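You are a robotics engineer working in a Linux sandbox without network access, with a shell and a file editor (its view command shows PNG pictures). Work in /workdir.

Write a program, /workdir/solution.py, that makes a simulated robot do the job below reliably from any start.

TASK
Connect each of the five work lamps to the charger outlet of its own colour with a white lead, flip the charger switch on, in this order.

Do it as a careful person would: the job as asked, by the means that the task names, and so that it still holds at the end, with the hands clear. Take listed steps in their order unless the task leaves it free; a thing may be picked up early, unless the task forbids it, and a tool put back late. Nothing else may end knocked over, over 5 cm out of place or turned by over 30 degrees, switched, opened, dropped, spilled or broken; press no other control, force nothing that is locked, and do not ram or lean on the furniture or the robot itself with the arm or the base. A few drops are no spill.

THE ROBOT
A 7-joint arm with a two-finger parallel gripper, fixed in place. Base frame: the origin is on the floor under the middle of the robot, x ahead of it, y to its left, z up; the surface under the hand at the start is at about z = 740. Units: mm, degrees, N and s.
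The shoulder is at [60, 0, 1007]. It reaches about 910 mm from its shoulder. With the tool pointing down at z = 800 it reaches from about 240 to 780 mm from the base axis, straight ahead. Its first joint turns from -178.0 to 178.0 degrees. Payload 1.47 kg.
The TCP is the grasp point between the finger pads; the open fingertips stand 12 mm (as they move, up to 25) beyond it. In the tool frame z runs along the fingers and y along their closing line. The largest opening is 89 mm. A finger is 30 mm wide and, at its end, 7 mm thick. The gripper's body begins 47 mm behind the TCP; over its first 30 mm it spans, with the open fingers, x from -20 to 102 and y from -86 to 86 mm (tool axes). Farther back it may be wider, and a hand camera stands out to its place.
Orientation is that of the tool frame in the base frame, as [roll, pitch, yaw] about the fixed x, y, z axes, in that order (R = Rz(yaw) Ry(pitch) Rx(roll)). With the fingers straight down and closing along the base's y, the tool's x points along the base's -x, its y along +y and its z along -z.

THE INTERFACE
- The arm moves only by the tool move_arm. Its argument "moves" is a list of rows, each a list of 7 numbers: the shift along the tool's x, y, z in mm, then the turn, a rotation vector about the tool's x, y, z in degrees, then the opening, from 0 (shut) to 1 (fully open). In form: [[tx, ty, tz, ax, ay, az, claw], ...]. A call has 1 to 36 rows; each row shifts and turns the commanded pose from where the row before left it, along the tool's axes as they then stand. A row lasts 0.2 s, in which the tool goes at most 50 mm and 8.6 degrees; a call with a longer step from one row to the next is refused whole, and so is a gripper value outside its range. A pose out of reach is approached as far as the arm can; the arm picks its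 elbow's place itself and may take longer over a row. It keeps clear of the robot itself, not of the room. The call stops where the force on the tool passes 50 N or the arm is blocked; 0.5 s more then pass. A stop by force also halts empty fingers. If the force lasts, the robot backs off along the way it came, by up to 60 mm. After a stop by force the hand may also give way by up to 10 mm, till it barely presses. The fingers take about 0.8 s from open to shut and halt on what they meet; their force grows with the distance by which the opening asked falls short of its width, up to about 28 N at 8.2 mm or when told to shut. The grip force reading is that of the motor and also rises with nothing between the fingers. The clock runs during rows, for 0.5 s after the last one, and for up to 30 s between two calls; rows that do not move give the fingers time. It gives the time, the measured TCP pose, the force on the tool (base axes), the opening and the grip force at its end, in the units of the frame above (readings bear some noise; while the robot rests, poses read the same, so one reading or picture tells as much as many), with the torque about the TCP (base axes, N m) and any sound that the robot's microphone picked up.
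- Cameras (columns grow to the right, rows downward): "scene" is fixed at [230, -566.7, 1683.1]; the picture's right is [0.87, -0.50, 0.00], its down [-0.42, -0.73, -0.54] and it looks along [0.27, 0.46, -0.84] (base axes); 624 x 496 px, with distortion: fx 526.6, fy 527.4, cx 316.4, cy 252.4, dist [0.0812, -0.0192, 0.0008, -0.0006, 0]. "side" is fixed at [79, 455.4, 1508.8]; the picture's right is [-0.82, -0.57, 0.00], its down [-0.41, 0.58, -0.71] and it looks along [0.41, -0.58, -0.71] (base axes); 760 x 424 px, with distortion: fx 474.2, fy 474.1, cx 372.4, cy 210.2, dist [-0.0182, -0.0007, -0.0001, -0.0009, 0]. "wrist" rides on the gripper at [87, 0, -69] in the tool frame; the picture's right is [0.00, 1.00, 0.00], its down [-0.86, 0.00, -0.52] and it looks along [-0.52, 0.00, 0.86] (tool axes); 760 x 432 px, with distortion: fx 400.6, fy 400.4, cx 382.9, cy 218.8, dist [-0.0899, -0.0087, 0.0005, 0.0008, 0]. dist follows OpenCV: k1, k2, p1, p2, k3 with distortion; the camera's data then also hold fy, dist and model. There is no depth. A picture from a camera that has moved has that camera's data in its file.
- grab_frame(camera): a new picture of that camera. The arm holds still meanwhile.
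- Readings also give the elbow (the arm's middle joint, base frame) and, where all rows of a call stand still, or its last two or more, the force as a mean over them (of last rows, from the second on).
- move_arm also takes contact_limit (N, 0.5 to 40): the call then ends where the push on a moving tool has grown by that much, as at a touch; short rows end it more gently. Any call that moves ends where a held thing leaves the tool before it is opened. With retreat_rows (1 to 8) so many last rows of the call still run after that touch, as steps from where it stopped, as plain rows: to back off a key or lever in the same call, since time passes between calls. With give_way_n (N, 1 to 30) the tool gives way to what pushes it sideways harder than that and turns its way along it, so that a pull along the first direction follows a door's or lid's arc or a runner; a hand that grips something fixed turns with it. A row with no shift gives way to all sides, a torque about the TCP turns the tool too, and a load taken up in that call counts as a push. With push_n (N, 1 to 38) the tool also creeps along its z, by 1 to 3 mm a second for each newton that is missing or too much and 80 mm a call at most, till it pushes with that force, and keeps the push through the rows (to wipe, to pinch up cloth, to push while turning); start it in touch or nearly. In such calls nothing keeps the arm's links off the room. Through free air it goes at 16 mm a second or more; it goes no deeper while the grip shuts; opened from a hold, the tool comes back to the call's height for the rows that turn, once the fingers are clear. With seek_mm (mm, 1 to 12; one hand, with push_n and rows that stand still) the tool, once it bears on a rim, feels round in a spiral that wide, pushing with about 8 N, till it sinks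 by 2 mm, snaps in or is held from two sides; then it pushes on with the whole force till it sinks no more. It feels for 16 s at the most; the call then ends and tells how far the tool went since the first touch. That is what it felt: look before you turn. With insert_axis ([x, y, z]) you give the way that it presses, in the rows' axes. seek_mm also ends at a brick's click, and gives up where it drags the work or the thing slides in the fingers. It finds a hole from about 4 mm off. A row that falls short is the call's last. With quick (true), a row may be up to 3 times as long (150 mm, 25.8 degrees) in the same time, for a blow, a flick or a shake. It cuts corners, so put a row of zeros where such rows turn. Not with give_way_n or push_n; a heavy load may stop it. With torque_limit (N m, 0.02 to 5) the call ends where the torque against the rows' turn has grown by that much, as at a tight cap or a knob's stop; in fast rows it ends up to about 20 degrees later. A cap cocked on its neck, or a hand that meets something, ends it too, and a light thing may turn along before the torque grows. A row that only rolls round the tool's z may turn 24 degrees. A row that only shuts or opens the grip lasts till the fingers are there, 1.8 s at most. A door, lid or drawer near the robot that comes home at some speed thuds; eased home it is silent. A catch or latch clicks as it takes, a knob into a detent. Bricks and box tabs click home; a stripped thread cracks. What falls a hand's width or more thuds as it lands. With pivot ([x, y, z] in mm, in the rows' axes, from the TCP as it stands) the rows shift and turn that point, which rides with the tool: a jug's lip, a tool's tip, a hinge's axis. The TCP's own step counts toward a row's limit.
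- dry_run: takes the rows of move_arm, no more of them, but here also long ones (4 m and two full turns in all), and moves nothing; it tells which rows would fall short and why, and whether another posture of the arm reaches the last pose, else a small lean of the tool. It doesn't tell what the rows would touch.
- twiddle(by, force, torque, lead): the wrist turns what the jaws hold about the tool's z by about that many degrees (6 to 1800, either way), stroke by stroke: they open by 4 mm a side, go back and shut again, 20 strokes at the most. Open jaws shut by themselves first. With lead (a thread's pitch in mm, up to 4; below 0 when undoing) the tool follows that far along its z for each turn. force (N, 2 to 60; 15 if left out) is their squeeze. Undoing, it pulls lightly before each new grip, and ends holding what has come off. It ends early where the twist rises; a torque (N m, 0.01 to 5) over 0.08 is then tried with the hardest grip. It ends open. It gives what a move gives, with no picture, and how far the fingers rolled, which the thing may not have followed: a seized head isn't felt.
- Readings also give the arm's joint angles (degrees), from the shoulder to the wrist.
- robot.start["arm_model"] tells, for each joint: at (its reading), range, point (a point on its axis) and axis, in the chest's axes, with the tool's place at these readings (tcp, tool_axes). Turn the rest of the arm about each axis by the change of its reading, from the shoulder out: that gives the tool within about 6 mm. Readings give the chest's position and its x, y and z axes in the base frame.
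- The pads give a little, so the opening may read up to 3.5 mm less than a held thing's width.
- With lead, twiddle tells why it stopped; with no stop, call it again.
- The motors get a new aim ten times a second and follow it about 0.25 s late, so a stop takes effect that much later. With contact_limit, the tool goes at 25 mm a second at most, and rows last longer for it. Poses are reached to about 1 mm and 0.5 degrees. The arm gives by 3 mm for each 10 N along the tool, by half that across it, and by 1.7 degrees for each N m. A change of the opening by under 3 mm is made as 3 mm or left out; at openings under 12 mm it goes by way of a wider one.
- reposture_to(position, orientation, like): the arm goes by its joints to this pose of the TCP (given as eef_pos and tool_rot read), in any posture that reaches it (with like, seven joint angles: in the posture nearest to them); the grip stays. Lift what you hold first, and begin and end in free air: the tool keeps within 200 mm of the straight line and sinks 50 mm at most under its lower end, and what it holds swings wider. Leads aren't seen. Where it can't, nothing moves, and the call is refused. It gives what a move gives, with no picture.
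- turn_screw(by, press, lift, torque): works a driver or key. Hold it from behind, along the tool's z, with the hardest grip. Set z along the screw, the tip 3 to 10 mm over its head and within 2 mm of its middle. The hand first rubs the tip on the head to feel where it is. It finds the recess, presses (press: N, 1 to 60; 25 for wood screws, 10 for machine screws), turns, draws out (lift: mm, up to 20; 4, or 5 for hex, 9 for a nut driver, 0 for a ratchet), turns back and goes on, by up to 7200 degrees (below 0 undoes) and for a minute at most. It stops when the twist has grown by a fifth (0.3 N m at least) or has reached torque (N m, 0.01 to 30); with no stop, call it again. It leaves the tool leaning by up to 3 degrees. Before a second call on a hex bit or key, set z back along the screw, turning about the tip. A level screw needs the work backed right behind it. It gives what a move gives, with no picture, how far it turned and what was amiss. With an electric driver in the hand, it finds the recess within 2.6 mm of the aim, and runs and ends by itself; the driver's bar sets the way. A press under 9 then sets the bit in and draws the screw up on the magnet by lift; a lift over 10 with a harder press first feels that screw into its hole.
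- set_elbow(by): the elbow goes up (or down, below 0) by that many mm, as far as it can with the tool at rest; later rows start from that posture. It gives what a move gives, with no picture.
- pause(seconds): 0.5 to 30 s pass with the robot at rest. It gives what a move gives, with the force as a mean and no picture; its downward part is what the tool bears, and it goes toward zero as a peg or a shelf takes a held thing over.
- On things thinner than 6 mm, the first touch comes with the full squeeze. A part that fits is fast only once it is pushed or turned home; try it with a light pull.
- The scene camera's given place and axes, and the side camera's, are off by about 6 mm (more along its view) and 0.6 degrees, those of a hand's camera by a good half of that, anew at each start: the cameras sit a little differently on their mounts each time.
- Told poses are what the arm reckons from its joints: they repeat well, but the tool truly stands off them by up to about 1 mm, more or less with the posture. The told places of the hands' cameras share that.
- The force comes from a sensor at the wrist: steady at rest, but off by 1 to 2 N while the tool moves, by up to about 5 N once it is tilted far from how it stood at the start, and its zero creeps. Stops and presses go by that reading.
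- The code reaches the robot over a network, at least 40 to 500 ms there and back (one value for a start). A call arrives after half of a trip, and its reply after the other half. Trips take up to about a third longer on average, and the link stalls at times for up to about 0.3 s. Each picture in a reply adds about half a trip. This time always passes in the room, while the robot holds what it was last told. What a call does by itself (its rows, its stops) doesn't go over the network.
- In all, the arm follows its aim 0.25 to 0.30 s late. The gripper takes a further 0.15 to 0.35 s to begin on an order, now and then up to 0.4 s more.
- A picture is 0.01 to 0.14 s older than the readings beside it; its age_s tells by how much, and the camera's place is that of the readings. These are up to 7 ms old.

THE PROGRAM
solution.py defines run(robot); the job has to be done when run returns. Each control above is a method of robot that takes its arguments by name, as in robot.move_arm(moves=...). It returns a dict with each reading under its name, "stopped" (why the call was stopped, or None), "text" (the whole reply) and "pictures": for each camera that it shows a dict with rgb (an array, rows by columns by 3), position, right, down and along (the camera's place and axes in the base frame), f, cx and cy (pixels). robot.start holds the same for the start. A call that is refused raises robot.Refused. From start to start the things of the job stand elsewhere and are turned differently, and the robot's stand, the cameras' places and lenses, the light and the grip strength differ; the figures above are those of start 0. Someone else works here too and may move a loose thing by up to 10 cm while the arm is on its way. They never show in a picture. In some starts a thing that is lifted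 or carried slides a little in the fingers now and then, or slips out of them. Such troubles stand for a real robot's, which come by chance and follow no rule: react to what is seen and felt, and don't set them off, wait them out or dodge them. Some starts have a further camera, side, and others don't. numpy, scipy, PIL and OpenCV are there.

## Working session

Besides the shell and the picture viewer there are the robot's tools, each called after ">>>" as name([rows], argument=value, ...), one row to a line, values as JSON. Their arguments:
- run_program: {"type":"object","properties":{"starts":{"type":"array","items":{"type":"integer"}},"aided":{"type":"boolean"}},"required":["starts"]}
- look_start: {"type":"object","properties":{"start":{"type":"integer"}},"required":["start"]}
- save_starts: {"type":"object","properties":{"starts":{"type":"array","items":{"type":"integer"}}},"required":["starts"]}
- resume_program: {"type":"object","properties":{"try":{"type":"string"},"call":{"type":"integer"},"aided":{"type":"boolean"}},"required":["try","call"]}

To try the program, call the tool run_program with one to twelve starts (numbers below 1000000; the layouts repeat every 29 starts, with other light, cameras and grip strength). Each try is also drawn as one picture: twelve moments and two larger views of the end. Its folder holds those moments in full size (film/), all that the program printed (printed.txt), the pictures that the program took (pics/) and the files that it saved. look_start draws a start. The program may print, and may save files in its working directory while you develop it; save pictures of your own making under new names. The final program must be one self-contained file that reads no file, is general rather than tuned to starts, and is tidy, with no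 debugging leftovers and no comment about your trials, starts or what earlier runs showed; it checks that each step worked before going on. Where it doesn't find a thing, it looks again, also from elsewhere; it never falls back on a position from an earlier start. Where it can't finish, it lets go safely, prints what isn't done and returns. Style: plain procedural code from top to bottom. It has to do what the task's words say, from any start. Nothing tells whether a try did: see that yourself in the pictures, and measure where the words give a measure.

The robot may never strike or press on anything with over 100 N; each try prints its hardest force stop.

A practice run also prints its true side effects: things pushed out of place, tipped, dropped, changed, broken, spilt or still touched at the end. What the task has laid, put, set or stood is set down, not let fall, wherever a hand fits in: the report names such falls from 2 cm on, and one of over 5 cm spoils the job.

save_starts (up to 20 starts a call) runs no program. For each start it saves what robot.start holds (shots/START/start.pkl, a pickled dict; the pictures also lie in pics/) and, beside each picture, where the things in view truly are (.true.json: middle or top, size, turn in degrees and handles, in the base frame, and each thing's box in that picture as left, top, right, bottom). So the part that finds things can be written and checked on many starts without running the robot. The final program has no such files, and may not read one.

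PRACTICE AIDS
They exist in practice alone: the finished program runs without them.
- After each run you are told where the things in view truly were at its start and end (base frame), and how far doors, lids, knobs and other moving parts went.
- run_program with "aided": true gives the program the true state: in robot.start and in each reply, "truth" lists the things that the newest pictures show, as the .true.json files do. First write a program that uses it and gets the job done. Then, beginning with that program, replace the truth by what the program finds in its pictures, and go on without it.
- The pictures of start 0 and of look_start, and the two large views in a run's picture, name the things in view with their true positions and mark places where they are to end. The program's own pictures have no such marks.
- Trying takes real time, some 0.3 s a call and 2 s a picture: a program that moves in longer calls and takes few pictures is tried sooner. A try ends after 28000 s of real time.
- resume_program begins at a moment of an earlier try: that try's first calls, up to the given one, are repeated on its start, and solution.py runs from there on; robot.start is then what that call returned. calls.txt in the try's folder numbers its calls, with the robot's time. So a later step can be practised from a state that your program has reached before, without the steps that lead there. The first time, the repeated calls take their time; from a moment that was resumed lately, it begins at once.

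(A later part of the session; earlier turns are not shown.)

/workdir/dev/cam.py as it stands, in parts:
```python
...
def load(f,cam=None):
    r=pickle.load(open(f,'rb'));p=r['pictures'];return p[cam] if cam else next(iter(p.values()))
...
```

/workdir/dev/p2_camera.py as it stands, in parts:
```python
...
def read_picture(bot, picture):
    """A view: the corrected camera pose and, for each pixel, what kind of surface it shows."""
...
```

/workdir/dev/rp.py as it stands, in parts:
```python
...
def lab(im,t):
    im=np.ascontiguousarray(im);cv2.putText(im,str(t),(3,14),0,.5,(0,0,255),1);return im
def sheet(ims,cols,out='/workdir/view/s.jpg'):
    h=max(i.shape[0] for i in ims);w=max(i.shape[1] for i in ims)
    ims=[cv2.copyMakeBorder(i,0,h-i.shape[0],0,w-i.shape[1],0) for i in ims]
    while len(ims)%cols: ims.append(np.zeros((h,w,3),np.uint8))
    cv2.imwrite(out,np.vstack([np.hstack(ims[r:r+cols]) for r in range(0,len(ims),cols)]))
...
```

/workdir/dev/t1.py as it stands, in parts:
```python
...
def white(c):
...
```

```bash
cd /workdir/dev; cat > cams.py <<'EOF'
from rp import *
B=SimpleNamespace(camera_offset=np.zeros(3),camera_error=np.zeros(6))
def stats(s):
    st=pickle.load(open(f'/workdir/shots/{s}/start.pkl','rb')); p=st['pictures']['wrist']; v=read_picture(B,p); rgb=p['rgb'].astype(np.float32)
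    mat=np.median(rgb[v.mat],axis=0)
    sm=cv2.GaussianBlur(rgb,(0,0),.6)
    core=(cv2.distanceTransform(np.uint8(v.white>.4),cv2.DIST_L2,5)>3.2)&v.open
    n,lb,stt,_=cv2.connectedComponentsWithStats(np.uint8(core)); small=np.isin(lb,[i for i in range(1,n) if stt[i,4]<200])
    w=np.percentile(sm[small],60,axis=0) if small.any() else np.zeros(3)
    noise=np.median(np.abs(rgb-cv2.GaussianBlur(rgb,(0,0),2))[v.mat],axis=0)*1.48
    return dict(s=s,mat=mat,white=w,wv=np.percentile(v.white[small],60) if small.any() else 0,noise=noise[1],rgb=p['rgb'],n=small.sum())
if __name__=='__main__':
    S=[stats(s) for s in sorted(int(d) for d in os.listdir('/workdir/shots') if os.path.exists(f'/workdir/shots/{d}/start.pkl'))]
    S.sort(key=lambda d:d['mat'][1])
    for d in S: print('%6d'%d['s'],d['mat'].astype(int),d['white'].astype(int),'wv%.2f n%.1f'%(d['wv'],d['noise']),d['n'])
    sheet([lab(cv2.resize(d['rgb'][:,:,::-1],None,fx=.6,fy=.6),d['s']) for d in S[:3]+S[-3:]],3)
EOF
python3 cams.py
```

```text
     8 [49 88 80] [165 163 160] wv1.00 n2.2 1057
    23 [ 65 110  98] [227 221 210] wv1.00 n1.3 954
     0 [ 66 113 102] [218 216 209] wv1.00 n1.4 1976
     7 [ 62 114 105] [233 241 238] wv1.00 n1.9 1060
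    21 [ 62 115 107] [213 221 220] wv1.00 n2.3 1392
   140 [ 75 115  94] [252 231 205] wv1.00 n1.4 1574
  1011 [ 60 116 108] [213 227 222] wv1.00 n0.9 1555
  1006 [ 67 117 103] [240 240 227] wv1.00 n1.3 1341
     5 [ 68 118 106] [245 244 234] wv1.00 n1.9 1614
     2 [ 70 121 110] [252 247 241] wv1.00 n2.2 1235
    35 [ 60 121 117] [219 244 253] wv1.00 n1.2 1758
    64 [ 72 121 104] [244 235 220] wv1.00 n1.5 1494
  1004 [ 75 121 105] [237 221 208] wv1.00 n2.6 1538
  1002 [ 72 122 109] [245 242 235] wv1.00 n1.4 1598
    28 [ 74 123 107] [246 242 225] wv1.00 n1.1 1387
    10 [ 72 124 115] [232 231 229] wv1.00 n0.9 904
     1 [ 70 125 114] [244 248 245] wv1.00 n0.8 1787
  1012 [ 70 125 117] [241 246 245] wv1.00 n2.5 1524
    20 [ 75 126 113] [252 242 234] wv1.00 n1.9 969
    22 [ 71 126 111] [234 234 225] wv1.00 n1.1 1265
    26 [ 73 126 117] [238 231 224] wv1.00 n0.9 1980
  1015 [ 72 126 115] [239 244 242] wv1.00 n1.1 1265
    17 [ 73 127 115] [239 234 224] wv1.00 n1.5 1203
     4 [ 71 128 117] [241 245 239] wv1.00 n1.2 1152
  1005 [ 71 128 120] [216 224 227] wv1.00 n2.3 1345
  1007 [ 74 130 119] [253 254 248] wv1.00 n1.0 1458
    13 [ 75 131 120] [217 216 209] wv1.00 n2.6 1004
    11 [ 76 133 119] [252 252 245] wv1.00 n1.8 1340
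  1010 [ 74 133 126] [252 254 253] wv1.00 n2.5 1115
    14 [ 77 134 122] [254 254 254] wv1.00 n1.4 1413
  1001 [ 75 135 125] [246 250 242] wv1.00 n1.1 2021
    27 [ 79 136 123] [241 243 235] wv1.00 n1.6 1471
  1009 [ 82 136 123] [254 245 234] wv1.00 n1.4 1462
    25 [ 78 137 125] [254 254 252] wv1.00 n1.7 1660
  1017 [ 85 137 122] [254 254 239] wv0.99 n1.0 1611
    15 [ 80 138 124] [252 248 240] wv1.00 n1.8 1891
   137 [ 76 138 129] [253 254 254] wv1.00 n1.4 1586
798855 [ 96 138 112] [253 243 219] wv0.81 n2.5 1561
  1013 [ 79 139 127] [248 251 245] wv1.00 n2.1 1864
     6 [ 81 140 129] [254 254 253] wv1.00 n1.2 1264
    12 [ 79 140 129] [248 249 244] wv1.00 n1.2 940
    24 [ 82 140 125] [254 254 243] wv1.00 n1.1 2213
    16 [ 83 142 130] [254 253 253] wv1.00 n1.2 1691
  1003 [ 83 143 126] [253 253 249] wv1.00 n2.0 1574
     9 [ 77 144 139] [253 254 254] wv1.00 n1.4 1467
  1008 [ 80 144 134] [253 253 254] wv1.00 n1.6 1524
     3 [ 84 145 135] [254 254 253] wv1.00 n1.7 1415
    19 [ 84 146 138] [253 253 253] wv1.00 n2.6 1371
  1016 [ 83 147 136] [253 254 254] wv1.00 n1.0 1235
  1014 [ 89 152 139] [254 254 253] wv0.97 n1.2 901
    18 [100 163 147] [253 253 248] wv0.90 n1.4 804
```

View /workdir/view/s.jpg

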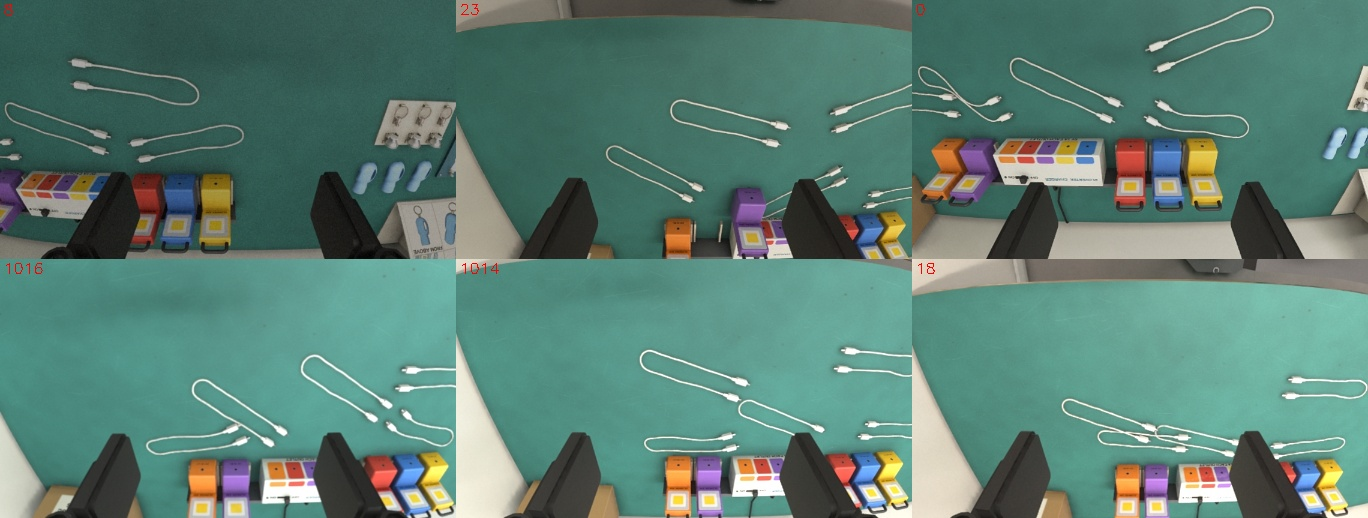

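>>> save_starts(starts=[1018,1019,1020,1021,1022,1023,1024,1025,1026,1027,1028,1029,1030,1031,1032,1033,1034,1035,1036,1037])

```text
shots/1018: start.pkl, pics/000_scene.true.json, pics/000_wrist.true.json, pics/000_side.true.json
shots/1019: start.pkl, pics/000_scene.true.json, pics/000_wrist.true.json, pics/000_side.true.json
shots/1020: start.pkl, pics/000_scene.true.json, pics/000_wrist.true.json, pics/000_side.true.json
shots/1021: start.pkl, pics/000_scene.true.json, pics/000_wrist.true.json, pics/000_side.true.json
shots/1022: start.pkl, pics/000_scene.true.json, pics/000_wrist.true.json, pics/000_side.true.json
shots/1023: start.pkl, pics/000_scene.true.json, pics/000_wrist.true.json, pics/000_side.true.json
shots/1024: start.pkl, pics/000_scene.true.json, pics/000_wrist.true.json, pics/000_side.true.json
shots/1025: start.pkl, pics/000_scene.true.json, pics/000_wrist.true.json, pics/000_side.true.json
shots/1026: start.pkl, pics/000_scene.true.json, pics/000_wrist.true.json, pics/000_side.true.json
shots/1027: start.pkl, pics/000_scene.true.json, pics/000_wrist.true.json, pics/000_side.true.json
shots/1028: start.pkl, pics/000_scene.true.json, pics/000_wrist.true.json, pics/000_side.true.json
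shots/1029: start.pkl, pics/000_scene.true.json, pics/000_wrist.true.json, pics/000_side.true.json
shots/1030: start.pkl, pics/000_scene.true.json, pics/000_wrist.true.json, pics/000_side.true.json
shots/1031: start.pkl, pics/000_scene.true.json, pics/000_wrist.true.json, pics/000_side.true.json
shots/1032: start.pkl, pics/000_scene.true.json, pics/000_wrist.true.json, pics/000_side.true.json
shots/1033: start.pkl, pics/000_scene.true.json, pics/000_wrist.true.json, pics/000_side.true.json
shots/1034: start.pkl, pics/000_scene.true.json, pics/000_wrist.true.json, pics/000_side.true.json
shots/1035: start.pkl, pics/000_scene.true.json, pics/000_wrist.true.json, pics/000_side.true.json
shots/1036: start.pkl, pics/000_scene.true.json, pics/000_wrist.true.json, pics/000_side.true.json
shots/1037: start.pkl, pics/000_scene.true.json, pics/000_wrist.true.json, pics/000_side.true.json
```

>>> save_starts(starts=[1038,1039,1040,1041,1042,1043,1044,1045,1046,1047,1048,1049,1050,1051,1052,1053,1054,1055,1056,1057])

```text
shots/1038: start.pkl, pics/000_scene.true.json, pics/000_wrist.true.json, pics/000_side.true.json
shots/1039: start.pkl, pics/000_scene.true.json, pics/000_wrist.true.json, pics/000_side.true.json
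shots/1040: start.pkl, pics/000_scene.true.json, pics/000_wrist.true.json, pics/000_side.true.json
shots/1041: start.pkl, pics/000_scene.true.json, pics/000_wrist.true.json, pics/000_side.true.json
shots/1042: start.pkl, pics/000_scene.true.json, pics/000_wrist.true.json, pics/000_side.true.json
shots/1043: start.pkl, pics/000_scene.true.json, pics/000_wrist.true.json, pics/000_side.true.json
shots/1044: start.pkl, pics/000_scene.true.json, pics/000_wrist.true.json, pics/000_side.true.json
shots/1045: start.pkl, pics/000_scene.true.json, pics/000_wrist.true.json, pics/000_side.true.json
shots/1046: start.pkl, pics/000_scene.true.json, pics/000_wrist.true.json, pics/000_side.true.json
shots/1047: start.pkl, pics/000_scene.true.json, pics/000_wrist.true.json, pics/000_side.true.json
shots/1048: start.pkl, pics/000_scene.true.json, pics/000_wrist.true.json, pics/000_side.true.json
shots/1049: start.pkl, pics/000_scene.true.json, pics/000_wrist.true.json, pics/000_side.true.json
shots/1050: start.pkl, pics/000_scene.true.json, pics/000_wrist.true.json, pics/000_side.true.json
shots/1051: start.pkl, pics/000_scene.true.json, pics/000_wrist.true.json, pics/000_side.true.json
shots/1052: start.pkl, pics/000_scene.true.json, pics/000_wrist.true.json, pics/000_side.true.json
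shots/1053: start.pkl, pics/000_scene.true.json, pics/000_wrist.true.json, pics/000_side.true.json
shots/1054: start.pkl, pics/000_scene.true.json, pics/000_wrist.true.json, pics/000_side.true.json
shots/1055: start.pkl, pics/000_scene.true.json, pics/000_wrist.true.json, pics/000_side.true.json
shots/1056: start.pkl, pics/000_scene.true.json, pics/000_wrist.true.json, pics/000_side.true.json
shots/1057: start.pkl, pics/000_scene.true.json, pics/000_wrist.true.json, pics/000_side.true.json
```

>>> save_starts(starts=[1058,1059,1060,1061,1062,1063,1064,1065,1066,1067,1068,1069,1070,1071,1072,1073,1074,1075,1076,1077])

```text
shots/1058: start.pkl, pics/000_scene.true.json, pics/000_wrist.true.json, pics/000_side.true.json
shots/1059: start.pkl, pics/000_scene.true.json, pics/000_wrist.true.json, pics/000_side.true.json
shots/1060: start.pkl, pics/000_scene.true.json, pics/000_wrist.true.json, pics/000_side.true.json
shots/1061: start.pkl, pics/000_scene.true.json, pics/000_wrist.true.json, pics/000_side.true.json
shots/1062: start.pkl, pics/000_scene.true.json, pics/000_wrist.true.json, pics/000_side.true.json
shots/1063: start.pkl, pics/000_scene.true.json, pics/000_wrist.true.json, pics/000_side.true.json
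shots/1064: start.pkl, pics/000_scene.true.json, pics/000_wrist.true.json, pics/000_side.true.json
shots/1065: start.pkl, pics/000_scene.true.json, pics/000_wrist.true.json, pics/000_side.true.json
shots/1066: start.pkl, pics/000_scene.true.json, pics/000_wrist.true.json, pics/000_side.true.json
shots/1067: start.pkl, pics/000_scene.true.json, pics/000_wrist.true.json, pics/000_side.true.json
shots/1068: start.pkl, pics/000_scene.true.json, pics/000_wrist.true.json, pics/000_side.true.json
shots/1069: start.pkl, pics/000_scene.true.json, pics/000_wrist.true.json, pics/000_side.true.json
shots/1070: start.pkl, pics/000_scene.true.json, pics/000_wrist.true.json, pics/000_side.true.json
shots/1071: start.pkl, pics/000_scene.true.json, pics/000_wrist.true.json, pics/000_side.true.json
shots/1072: start.pkl, pics/000_scene.true.json, pics/000_wrist.true.json, pics/000_side.true.json
shots/1073: start.pkl, pics/000_scene.true.json, pics/000_wrist.true.json, pics/000_side.true.json
shots/1074: start.pkl, pics/000_scene.true.json, pics/000_wrist.true.json, pics/000_side.true.json
shots/1075: start.pkl, pics/000_scene.true.json, pics/000_wrist.true.json, pics/000_side.true.json
shots/1076: start.pkl, pics/000_scene.true.json, pics/000_wrist.true.json, pics/000_side.true.json
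shots/1077: start.pkl, pics/000_scene.true.json, pics/000_wrist.true.json, pics/000_side.true.json
```

>>> save_starts(starts=[1078,1079,1080,1081,1082,1083,1084,1085,1086,1087,1088,1089,1090,1091,1092,1093,1094,1095,1096,1097])

```text
shots/1078: start.pkl, pics/000_scene.true.json, pics/000_wrist.true.json, pics/000_side.true.json
shots/1079: start.pkl, pics/000_scene.true.json, pics/000_wrist.true.json, pics/000_side.true.json
shots/1080: start.pkl, pics/000_scene.true.json, pics/000_wrist.true.json, pics/000_side.true.json
shots/1081: start.pkl, pics/000_scene.true.json, pics/000_wrist.true.json, pics/000_side.true.json
shots/1082: start.pkl, pics/000_scene.true.json, pics/000_wrist.true.json, pics/000_side.true.json
shots/1083: start.pkl, pics/000_scene.true.json, pics/000_wrist.true.json, pics/000_side.true.json
shots/1084: start.pkl, pics/000_scene.true.json, pics/000_wrist.true.json, pics/000_side.true.json
shots/1085: start.pkl, pics/000_scene.true.json, pics/000_wrist.true.json, pics/000_side.true.json
shots/1086: start.pkl, pics/000_scene.true.json, pics/000_wrist.true.json, pics/000_side.true.json
shots/1087: start.pkl, pics/000_scene.true.json, pics/000_wrist.true.json, pics/000_side.true.json
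shots/1088: start.pkl, pics/000_scene.true.json, pics/000_wrist.true.json, pics/000_side.true.json
shots/1089: start.pkl, pics/000_scene.true.json, pics/000_wrist.true.json, pics/000_side.true.json
shots/1090: start.pkl, pics/000_scene.true.json, pics/000_wrist.true.json, pics/000_side.true.json
shots/1091: start.pkl, pics/000_scene.true.json, pics/000_wrist.true.json, pics/000_side.true.json
shots/1092: start.pkl, pics/000_scene.true.json, pics/000_wrist.true.json, pics/000_side.true.json
shots/1093: start.pkl, pics/000_scene.true.json, pics/000_wrist.true.json, pics/000_side.true.json
shots/1094: start.pkl, pics/000_scene.true.json, pics/000_wrist.true.json, pics/000_side.true.json
shots/1095: start.pkl, pics/000_scene.true.json, pics/000_wrist.true.json, pics/000_side.true.json
shots/1096: start.pkl, pics/000_scene.true.json, pics/000_wrist.true.json, pics/000_side.true.json
shots/1097: start.pkl, pics/000_scene.true.json, pics/000_wrist.true.json, pics/000_side.true.json
```

```bash
cd /workdir; ls -d runs/*/pics 2>/dev/null | head; ls -la runs/009_start0 | head
```

```text
total 11800
drwxr-xr-x  2 agent agent    4096 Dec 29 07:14 .
drwxr-xr-x 98 agent agent    4096 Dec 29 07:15 ..
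-rw-r--r--  1 agent agent     485 Jan  1  1970 calls.txt
-rw-r--r--  1 agent agent 1161938 Jan  1  1970 film.png
-rw-r--r--  1 agent agent  989177 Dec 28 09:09 k0.pkl
-rw-r--r--  1 agent agent  989254 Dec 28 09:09 k1.pkl
-rw-r--r--  1 agent agent  989181 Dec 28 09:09 k2.pkl
-rw-r--r--  1 agent agent  989250 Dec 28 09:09 k3.pkl
-rw-r--r--  1 agent agent       0 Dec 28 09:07 printed.txt
```

```bash
cd /workdir && cat dev/p2_camera.py && cat dev/cams.py && cat dev/build.sh
```

```text
# ---------------------------------------------------------------- geometry

def unit(angle):
    return np.array([np.cos(np.radians(angle)), np.sin(np.radians(angle))])


def bearing(vector):
    return float(np.degrees(np.arctan2(vector[1], vector[0])))


def wrap(angle):
    return (angle + 180.0) % 360.0 - 180.0


def beside(thing, ahead, left=0.0, height=0.0):
    """Base-frame points at the given offsets from a thing that has a place (at) and a heading."""
    ahead, left, height = np.broadcast_arrays(ahead, left, height)
    flat = thing.at + ahead[..., None] * unit(thing.heading) + left[..., None] * unit(thing.heading + 90)
    return np.concatenate([flat, TABLE + height[..., None]], axis=-1)


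def offsets(thing, points):
    """How far points lie ahead of a thing and to its left."""
    flat = np.asarray(points)[..., :2] - thing.at
    return flat @ unit(thing.heading), flat @ unit(thing.heading + 90)


def placed(at, heading, **more):
    return SimpleNamespace(at=np.array(at[:2], float), heading=float(heading), **more)


def corners(ranges):
    return np.array(list(itertools.product(*ranges)), float)


def grid(first, second, step=1.0):
    """All points of a rectangle, as an array of pairs."""
    spans = [np.arange(low, high + step / 2, step) for low, high in (first, second)]
    return np.stack(np.meshgrid(*spans, indexing="ij"), axis=-1)


def patch(thing, ahead, left, height=0.0, step=1.0):
    """Base-frame points that fill a level rectangle beside a thing."""
    return beside(thing, *grid(ahead, left, step).reshape(-1, 2).T, height)


def distance_to(points, line):
    """How far points lie from a line through the given corners."""
    dense = np.vstack([np.linspace(start, end, 30) for start, end in zip(line, line[1:])])
    return np.linalg.norm(np.asarray(points)[:, None] - dense[:, :2], axis=2).min(axis=1)


# ---------------------------------------------------------------- the wrist camera

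def balanced(rgb):
    """A picture without its colour cast, as told by the green mat."""
    ratios = (rgb / rgb[..., 1:2])[rgb[..., 1] > 60]
    mat = ratios[(np.abs(ratios - MAT_COLOUR) < 0.22).all(axis=1)]
    return rgb * np.float32(MAT_COLOUR / np.median(mat, axis=0)) if len(mat) > 5000 else rgb


def read_picture(bot, picture):
    """A view: the corrected camera pose and, for each pixel, what kind of surface it shows."""
    u, _, v = np.linalg.svd([picture["right"], picture["down"], picture["along"]])
    axes = u @ v
    position = picture["position"] - bot.camera_offset + bot.camera_error[:3] @ axes
    axes = Rotation.from_rotvec(bot.camera_error[3:], degrees=True).as_matrix() @ axes

    rgb = balanced(cv2.GaussianBlur(picture["rgb"].astype(np.float32), (0, 0), 0.6) + 0.5)
    red, green, blue = cv2.split(rgb)
    hue, saturation, value = cv2.split(cv2.cvtColor(cv2.GaussianBlur(rgb, (0, 0), 0.8), cv2.COLOR_RGB2HSV))
    mat = (red < 0.74 * green) & (blue < 1.12 * green) & (blue > 0.7 * green) & (green > 40)
    tint, level = (np.median((red / green)[mat]), np.median(green[mat])) if mat.any() else (0.6, 120.0)

    def spread(image):
        small = cv2.resize(image.astype(np.float32), None, fx=0.125, fy=0.125, interpolation=cv2.INTER_AREA)
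        return cv2.resize(cv2.GaussianBlur(small, (0, 0), 4), image.shape[::-1])

    light = (spread(green * mat) + 1e-3 * level) / (spread(mat) + 1e-3)
    coloured = (saturation > 0.27) & (value > 0.35 * light) & ((hue < 75) | (hue > 196))
    dark = value < 0.5 * light
    solid = cv2.morphologyEx(np.uint8(coloured | dark), cv2.MORPH_OPEN, np.ones((7, 7)))
    return SimpleNamespace(
        picture=picture, position=position, axes=axes, hue=hue, saturation=saturation, brightness=value / light,
        mat=mat, coloured=coloured, open=cv2.dilate(solid, np.ones((9, 9))) == 0,
        white=np.clip((red - tint * green) / ((1 - tint) * 1.7 * light), 0, 1),
        lens=np.array([[picture["f"], 0, picture["cx"]], [0, picture["fy"], picture["cy"]], [0, 0, 1]]),
        dist=np.array(picture["dist"], float))


def look(bot):
    return read_picture(bot, bot.robot.grab_frame(camera="wrist")["pictures"]["wrist"])


def project(view, points):
    """Column and row at which base-frame points show."""
    local = (points - view.position) @ view.axes.T
    depth = np.maximum(local[..., 2], 1.0)
    x, y = np.clip(local[..., 0] / depth, -1.4, 1.4), np.clip(local[..., 1] / depth, -1.0, 1.0)
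    k1, k2, p1, p2 = view.dist[:4]
    r2 = x * x + y * y
    scale = 1 + r2 * (k1 + k2 * r2)
    x, y = x * scale + 2 * p1 * x * y + p2 * (r2 + 2 * x * x), y * scale + p1 * (r2 + 2 * y * y) + 2 * p2 * x * y
    return x * view.lens[0, 0] + view.lens[0, 2], y * view.lens[1, 1] + view.lens[1, 2]


def sample(view, image, points):
    """The values of one of the view's images at base-frame points; zero outside the picture."""
    return ndimage.map_coordinates(image.astype(np.float32), project(view, points)[::-1], order=1)


def slopes(view, mask):
    """The viewing directions of the masked pixels, as x/z and y/z in the camera's frame."""
    pixels = np.argwhere(mask)[:, None, ::-1].astype(np.float32)
    return cv2.undistortPoints(pixels, view.lens, view.dist)[:, 0].astype(float)


def depth_inside(parts, directions):
    """How far viewing directions lie inside the outline of convex parts given in the camera's frame."""
    depths = []
    for part in parts:
        edges = ConvexHull(part[:, :2] / np.maximum(part[:, 2:], 10.0)).equations
        depths.append(-(directions @ edges[:, :2].T + edges[:, 2]).max(axis=1))
    return np.max(depths, axis=0)


def fit_outline(shape, guess, seen, prior):
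    """Fit the numbers of a shape to silhouettes, coarsely first.

    shape(numbers, view) gives convex parts in the camera's frame; seen lists (view, inside, known) masks.
    """
    numbers = np.array(guess, float)
    for blur, stride in ((8.0, 4), (3.0, 2), (1.0, 1)):
        bands = []
        for view, inside, known in seen:
            mask = np.zeros_like(known)
            mask[::stride, ::stride] = known[::stride, ::stride]
            if mask.any():
                directions = slopes(view, mask)
                near = np.abs(depth_inside(shape(numbers, view), directions)) * view.lens[0, 0] < 6 * blur
                bands.append((view, directions[near], inside[mask][near]))

        def misfit(trial):
            errors = []
            for view, directions, inside in bands:
                pixels = depth_inside(shape(trial, view), directions) * view.lens[0, 0]
                errors.append(0.5 + 0.5 * np.tanh(pixels / blur) - inside)
            return np.concatenate(errors + [(trial - guess) * prior])

        numbers = least_squares(misfit, numbers, max_nfev=15, xtol=1e-4).x
    return numbers


def finger_parts(opening):
    """The two open fingers and their pads, in the tool frame."""
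    inner = opening / 2
    finger = corners(((-15.0, 15.0), (inner + 2.0, inner + 7.0), (-30.0, 12.2)))
    pad = corners(((-14.0, 14.0), (inner, inner + 2.0), (-30.0, 11.5)))
    return [part * (1, side, 1) for part in (finger, pad) for side in (1, -1)]


def calibrate_camera(bot, views, opening):
    """Find how the camera truly sits on its mount, from where the open fingers show against the mat."""
    parts = finger_parts(opening)

    def shape(error, view):
        axes = Rotation.from_rotvec(error[3:], degrees=True).as_matrix() @ CAMERA_AXES
        return [(part - CAMERA_AT - error[:3] @ CAMERA_AXES) @ axes.T for part in parts]

    green = np.median([view.brightness for view in views], axis=0)
    dark = np.clip((0.85 - green) / 0.4, 0, 1)
    known = np.zeros(dark.shape, bool)
    known[255:385] = True
    known[335:, :190] = known[335:, -190:] = False
    prior = np.array([0.05, 0.05, 0.05, 10.0, 10.0, 1.0])
    bot.camera_error = fit_outline(shape, np.zeros(6), [(views[0], dark, known)], prior)


from rp import *
B=SimpleNamespace(camera_offset=np.zeros(3),camera_error=np.zeros(6))
def stats(s):
    st=pickle.load(open(f'/workdir/shots/{s}/start.pkl','rb')); p=st['pictures']['wrist']; v=read_picture(B,p); rgb=p['rgb'].astype(np.float32)
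    mat=np.median(rgb[v.mat],axis=0)
    sm=cv2.GaussianBlur(rgb,(0,0),.6)
    core=(cv2.distanceTransform(np.uint8(v.white>.4),cv2.DIST_L2,5)>3.2)&v.open
    n,lb,stt,_=cv2.connectedComponentsWithStats(np.uint8(core)); small=np.isin(lb,[i for i in range(1,n) if stt[i,4]<200])
    w=np.percentile(sm[small],60,axis=0) if small.any() else np.zeros(3)
    noise=np.median(np.abs(rgb-cv2.GaussianBlur(rgb,(0,0),2))[v.mat],axis=0)*1.48
    return dict(s=s,mat=mat,white=w,wv=np.percentile(v.white[small],60) if small.any() else 0,noise=noise[1],rgb=p['rgb'],n=small.sum())
if __name__=='__main__':
    S=[stats(s) for s in sorted(int(d) for d in os.listdir('/workdir/shots') if os.path.exists(f'/workdir/shots/{d}/start.pkl'))]
    S.sort(key=lambda d:d['mat'][1])
    for d in S: print('%6d'%d['s'],d['mat'].astype(int),d['white'].astype(int),'wv%.2f n%.1f'%(d['wv'],d['noise']),d['n'])
    sheet([lab(cv2.resize(d['rgb'][:,:,::-1],None,fx=.6,fy=.6),d['s']) for d in S[:3]+S[-3:]],3)
cd /workdir/dev; cat p[1-6]_*.py > lib.py; cp lib.py ../solution.py; for f in "$@"; do cat $f >> ../solution.py; done
```

```bash
cd /workdir && wc -l dev/p*.py && cat dev/p1_head.py && cat dev/p3_rack.py
```

```text
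   63 dev/p1_head.py
  178 dev/p2_camera.py
  190 dev/p3_rack.py
  219 dev/p4_leads.py
  154 dev/p5_motion.py
  597 dev/p6_job.py
 1401 total
"""Connect each work lamp to the charger outlet of its colour, then switch the charger on.

The program finds the charger and the lamps, stands stray lamps in the rack, and then moves one plug after another:
it maps the table, traces the cables to learn which plugs belong together, takes a plug and pushes it into its socket.
Everything is found with the wrist camera. Lengths are in mm, angles in degrees, forces in N.
"""
import functools
import itertools
from types import SimpleNamespace

import cv2
import numpy as np
from scipy import ndimage
from scipy.optimize import least_squares, linear_sum_assignment
from scipy.spatial import ConvexHull
from scipy.spatial.transform import Rotation

TABLE = 740.0
SHOULDER = np.array([60.0, 0.0])
SAFE_HEIGHT = TABLE + 215.0
CARRY_HEIGHT = TABLE + 73.0
MOST_ROUNDS = 40
MOST_LAMP_MOVES = 10

# The hand, in the tool frame.
FULL_OPENING = 89.0
FINGERTIP = 25.0
CAMERA_AT = np.array([86.7, 0.0, -69.8])
CAMERA_AXES = np.array([[0.0, 1.0, 0.0], [-0.856, 0.0, -0.517], [-0.517, 0.0, 0.856]])
CAMERA_TILT = 31.1

# Cuts through the hand, each with its z: a finger's thickness; the body's x range and half width.
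FINGER_CUTS = ((24, 7), (6, 12), (-12, 17), (-24, 24), (-31, 35), (-36, 43), (-42, 48))
BODY_CUTS = ((-47, (-20, 104), 58), (-77, (-40, 104), 58))

# A lead. Places on a plug count from its middle towards its tip.
CABLE_LENGTH = 427.0
CABLE_STEP = 5.0
CABLE_OPENING = 15.0
PLUG_OPENING = 22.0
PLUG_HEIGHT = 6.0
PLUG_TIP = 23.0
PLUG_SEATED = 13.0
GRIP_BACK = 6.0
OVER_CABLES = 3.5
HELD_TIP = np.array([-GRIP_BACK - PLUG_TIP, 0.0, FINGERTIP + 1.5 - PLUG_HEIGHT])

# The rack. Places count from the middle of the charger's front: into it, and to the left.
SOCKET_HEIGHT = 36.0
CHARGER_HEIGHT = 68.0
OUTLETS = (-88.0, -44.0, 0.0, 44.0, 88.0)
SLOTS = (-265.0, -185.0, 185.0, 265.0, 345.0)
SWITCH = (64.0, -62.0)
PILOT_LIGHT = (65.0, -110.0)

# A lamp, from the middle of its front: base, upright and handle as (x, y, z) ranges.
LAMP_PARTS = (((0, 90), (-32, 32), (0, 53)), ((62, 86), (-32, 32), (53, 131)), ((70, 78), (-26, 26), (131, 153)))

# Colours: the mat's red, green and blue in white light, and the hues of the labels and lamps.
MAT_COLOUR = np.array([0.59, 1.0, 0.92])
HUES = {"red": 5.0, "orange": 27.0, "yellow": 49.0, "blue": 215.0, "purple": 268.0}


# ---------------------------------------------------------------- finding the charger and the lamps

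def mean_over_views(views, images, points):
    """The mean of per-view images over a set of points (last axis but one), as far as the views hold them."""
    total = sum(sample(view, image, points).sum(axis=-1) for view, image in zip(views, images))
    count = sum(sample(view, np.ones(image.shape), points).sum(axis=-1) for view, image in zip(views, images))
    return total / np.maximum(count, 0.8 * points.shape[-2])


def label_parts(charger):
    """The five colour labels on the charger's top."""
    return [beside(charger, *corners(((5, 22), (left - 19, left + 19))).T, CHARGER_HEIGHT) for left in OUTLETS]


def find_charger(views):
    """The charger's place, by its row of labels, with the colour of each outlet; None if the views don't show it."""
    labels = np.array([(ahead, left + side) for left in OUTLETS for ahead in (10, 19) for side in (-14, 0, 14)])
    casing = np.array([(ahead, left) for ahead in (2, 28, 40) for left in np.arange(-110, 111, 22)]
                      + [(14, left) for left in np.arange(-110, 111, 44)])
    tinted = [cv2.GaussianBlur(np.float32(view.coloured), (0, 0), 1.5) for view in views]
    blank = [cv2.GaussianBlur(np.float32((view.saturation < 0.2) & (view.brightness > 1)), (0, 0), 1.5)
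             for view in views]
    middle = np.mean([view.position[:2] for view in views], axis=0)
    places = middle + grid((-200, 200), (-450, 450), 4.0).reshape(-1, 2)
    places = np.c_[places, np.zeros(len(places))]
    for images, ahead in ((tinted, 14), (blank, 34)):
        places = places[mean_over_views(views, images, places[:, None] + (ahead, 0, TABLE + CHARGER_HEIGHT)) > 0.3]
    if not len(places):
        return None
    best, charger = 0.6, None
    for heading in np.arange(-12.0, 12.1, 4.0):
        rack = placed((0, 0), heading)
        score = np.ones(len(places))
        for images, spots in ((tinted, labels), (blank, casing)):
            score *= mean_over_views(views, images, places[:, None] + beside(rack, *spots.T, CHARGER_HEIGHT))
        if score.max() ** 0.5 > best:
            best, charger = score.max() ** 0.5, placed(places[score.argmax()], heading)
    if charger is None:
        return None

    def shape(numbers, view):
        return [(part - view.position) @ view.axes.T for part in label_parts(placed(numbers, numbers[2]))]

    seen = [(view, np.float32(view.coloured), on_top(view, charger, (0, 34), (-116, 116))) for view in views]
    numbers = fit_outline(shape, np.r_[charger.at, charger.heading], seen, np.full(3, 0.01))
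    charger = placed(numbers, numbers[2])

    tones = []
    for left in OUTLETS:
        masks = [on_top(view, charger, (9, 20), (left - 15, left + 15)) & view.coloured for view in views]
        hues = np.concatenate([view.hue[mask] for view, mask in zip(views, masks)])
        saturations = np.concatenate([view.saturation[mask] for view, mask in zip(views, masks)])
        if not len(hues):
            return None
        strong = saturations >= np.percentile(saturations, 70)
        tones.append((np.median((hues[strong] + 60) % 360) - 60, np.median(saturations[strong])))
    _, order = linear_sum_assignment([[wrap(hue - tone[0]) ** 2 for tone in tones] for hue in HUES.values()])
    charger.outlets = {colour: OUTLETS[index] for colour, index in zip(HUES, order)}
    charger.tones = {colour: tones[index] for colour, index in zip(HUES, order)}
    return charger


def on_top(view, charger, ahead, left):
    """The pixels that show a rectangle on the charger's top."""
    outline = patch(charger, ahead, left, CHARGER_HEIGHT, 2.0)
    mask = np.zeros(view.hue.shape, np.uint8)
    cv2.fillConvexPoly(mask, cv2.convexHull(np.int32(np.round(np.stack(project(view, outline), axis=1)))), 1)
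    return mask > 0


def colour_match(view, charger, colour):
    """How fully each pixel has the colour of one of the charger's labels."""
    apart = {name: np.abs(wrap(view.hue - tone[0])) for name, tone in charger.tones.items()}
    nearest = apart[colour] <= np.minimum(np.min(list(apart.values()), axis=0), 22)
    return (nearest & view.coloured) * np.clip((view.saturation / charger.tones[colour][1] - 0.55) / 0.3, 0, 1)


def find_lamp(views, charger, colour):
    """The place of the lamp of a colour, or None if the views don't show it standing."""
    matches = [colour_match(view, charger, colour) for view in views]
    body = np.vstack([corners(((4, 30, 56), (-28, 0, 28), (6, 50))), corners(((82,), (-28, 0, 28), (6, 60, 126)))])
    around = np.vstack([corners(((-30, 125), (-25, 0, 25), (0,))), corners(((10, 45, 80), (-65, 65), (40,)))])
    places = patch(charger, (-300, 260), (-480, 560), step=6.0) - (0, 0, TABLE)
    places = places[mean_over_views(views, matches, places[:, None] + (25, 0, TABLE + 50)) > 0.1]
    best, guess = 0.38, None
    for turn in (0.0, -20.0, 20.0, -40.0, 40.0) if len(places) else ():
        lamp = placed((0, 0), charger.heading + turn)
        score = mean_over_views(views, matches, places[:, None] + beside(lamp, *body.T)) - 0.002 * abs(turn)
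        score -= 0.6 * mean_over_views(views, matches, places[:, None] + beside(lamp, *around.T))
        if score.max() > best:
            best, guess = score.max(), np.r_[places[score.argmax(), :2], lamp.heading]
    if guess is None:
        return None

    def shape(numbers, view):
        lamp = placed(numbers, numbers[2])
        return [(beside(lamp, *corners(part).T) - view.position) @ view.axes.T for part in LAMP_PARTS[:2]]

    seen = [(view, np.float32(match > 0), (match > 0) | view.mat) for view, match in zip(views, matches)]
    numbers = fit_outline(shape, guess, seen, np.full(3, 0.01))
    return placed(numbers, numbers[2])


def lamp_in_place(views, charger, colour, lamp):
    """Whether the views show the lamp's front where it was last known to be, and the table free before it."""
    front = beside(lamp, *corners(((2,), (-26, -18, 18, 26), (12, 24, 46))).T)
    before = beside(lamp, *corners(((-11,), (-26, -18, 18, 26), (0,))).T)
    matches = [colour_match(view, charger, colour) > 0 for view in views]
    return mean_over_views(views, matches, front) > 0.6 and mean_over_views(views, matches, before) < 0.4


def slot_of(charger, lamp):
    """The rack's slot in which a lamp stands, or None."""
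    ahead, left = offsets(charger, lamp.at)
    slot = min(SLOTS, key=lambda middle: abs(middle - left))
    return slot if -35 < ahead < 12 and abs(left - slot) < 7 and abs(lamp.heading - charger.heading) < 6 else None


def socket_place(bot, socket):
    """Where a socket, named by (colour, "lamp" or "outlet"), opens."""
    colour, kind = socket
    if kind == "outlet":
        return placed(beside(bot.charger, 0, bot.charger.outlets[colour]), bot.charger.heading)
    lamp = bot.lamps[colour]
    return placed(lamp.at, (lamp if slot_of(bot.charger, lamp) is None else bot.charger).heading)


def chroma(view, charger, colour):
    """How strongly each pixel is tinted with the hue of one of the charger's labels."""
    apart = wrap(view.hue - charger.tones[colour][0]).clip(-45, 45)
    return view.saturation * view.brightness * np.maximum(np.cos(np.radians(2 * apart)), 0)


def find_hole(view, tint, socket):
    """The round colourless hole that shows in a tinted face near a socket's expected place, or None."""
    level = placed((0, 0), socket.heading)
    angles = np.radians(np.arange(0, 360, 15))

    def ring(centres, radius):
        spots = beside(level, 0, radius * np.cos(angles), radius * np.sin(angles)) - (0, 0, TABLE)
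        return sample(view, tint, centres[:, None] + spots)

    centres = patch(socket, (-24, 16), (-7, 7), SOCKET_HEIGHT, 0.25)
    outside = ring(centres, 4.6)
    face = np.percentile(outside, 75, axis=1) + 0.03
    inside = ring(centres, 3.0).mean(axis=1) + 0.5 * ring(centres, 1.2).mean(axis=1)
    scores = (np.minimum(outside, face[:, None]).mean(axis=1) - inside) / face
    if scores.max() < 0.5:
        return None
    good = scores > scores.max() - 0.04
    return placed(centres[good].mean(axis=0), socket.heading)


def measure_held_plug(view, tint, pose, tip):
    """Where the held plug's tip is in the tool frame, and by how much it points down.

    Seen slantwise from behind, a plug that dips looks shorter from the end of its sleeve to its front edge.
    """
    across, towards_camera = np.array([[-0.7, 0, -0.71], [0.71, 0, -0.7]])
    middle = tip + (PLUG_TIP, 0, 0)
    strip = grid((-32, 22), (-5, 5), 0.25)
    points = pose[:3] + (middle + strip[..., :1] * across + strip[..., 1:] * (0, 1, 0)) @ tool_axes(pose).T
    marks, rise_of = strip[:, 0, 0], np.repeat([1 / 8, -1 / 8], 8)
    tinted = sample(view, tint, points[:, [4, -5]]).max(axis=1)
    colouring = np.convolve(tinted, rise_of, "same") * (marks > 0)
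    if colouring.max() <= 0.3 * tinted.max():
        return tip, 0.0
    front = marks[colouring.argmax()]

    widths = np.clip(np.clip((sample(view, view.white, points) - 0.3) / 0.4, 0, 1).sum(axis=1) / 4, 4.2, 7.6)
    widening = np.convolve(widths, rise_of, "same") * (marks > front - 34) * (marks < -6)
    length = front - marks[widening.argmax()]
    pitch = 54.5 - np.degrees(np.arcsin(min(length / 38.6, 1)))
    pitch = pitch if widening.max() > 1.5 and pitch > 4 else 0.0
    shift = front + 2.65 - unit(45 - pitch) @ (PLUG_HEIGHT, PLUG_SEATED)
    middle = middle + (shift - np.clip(shift, -0.7, 0.7)) * across + 0.22 * pitch * towards_camera
    return middle + PLUG_TIP * plug_axis(pitch), pitch


def plug_axis(pitch):
    """Where a held plug points in the tool frame, if it dips by this angle."""
    return np.array([-np.cos(np.radians(pitch)), 0.0, np.sin(np.radians(pitch))])


def plug_seen_in(views, socket):
    """Whether the views show a plug's body standing out from a socket."""
    body = beside(socket, *corners(((-8, -13, -18, -23), (-3, 0, 3), (SOCKET_HEIGHT + 2,))).T)
    return mean_over_views(views, [view.white * ~view.coloured for view in views], body) > 0.55
```

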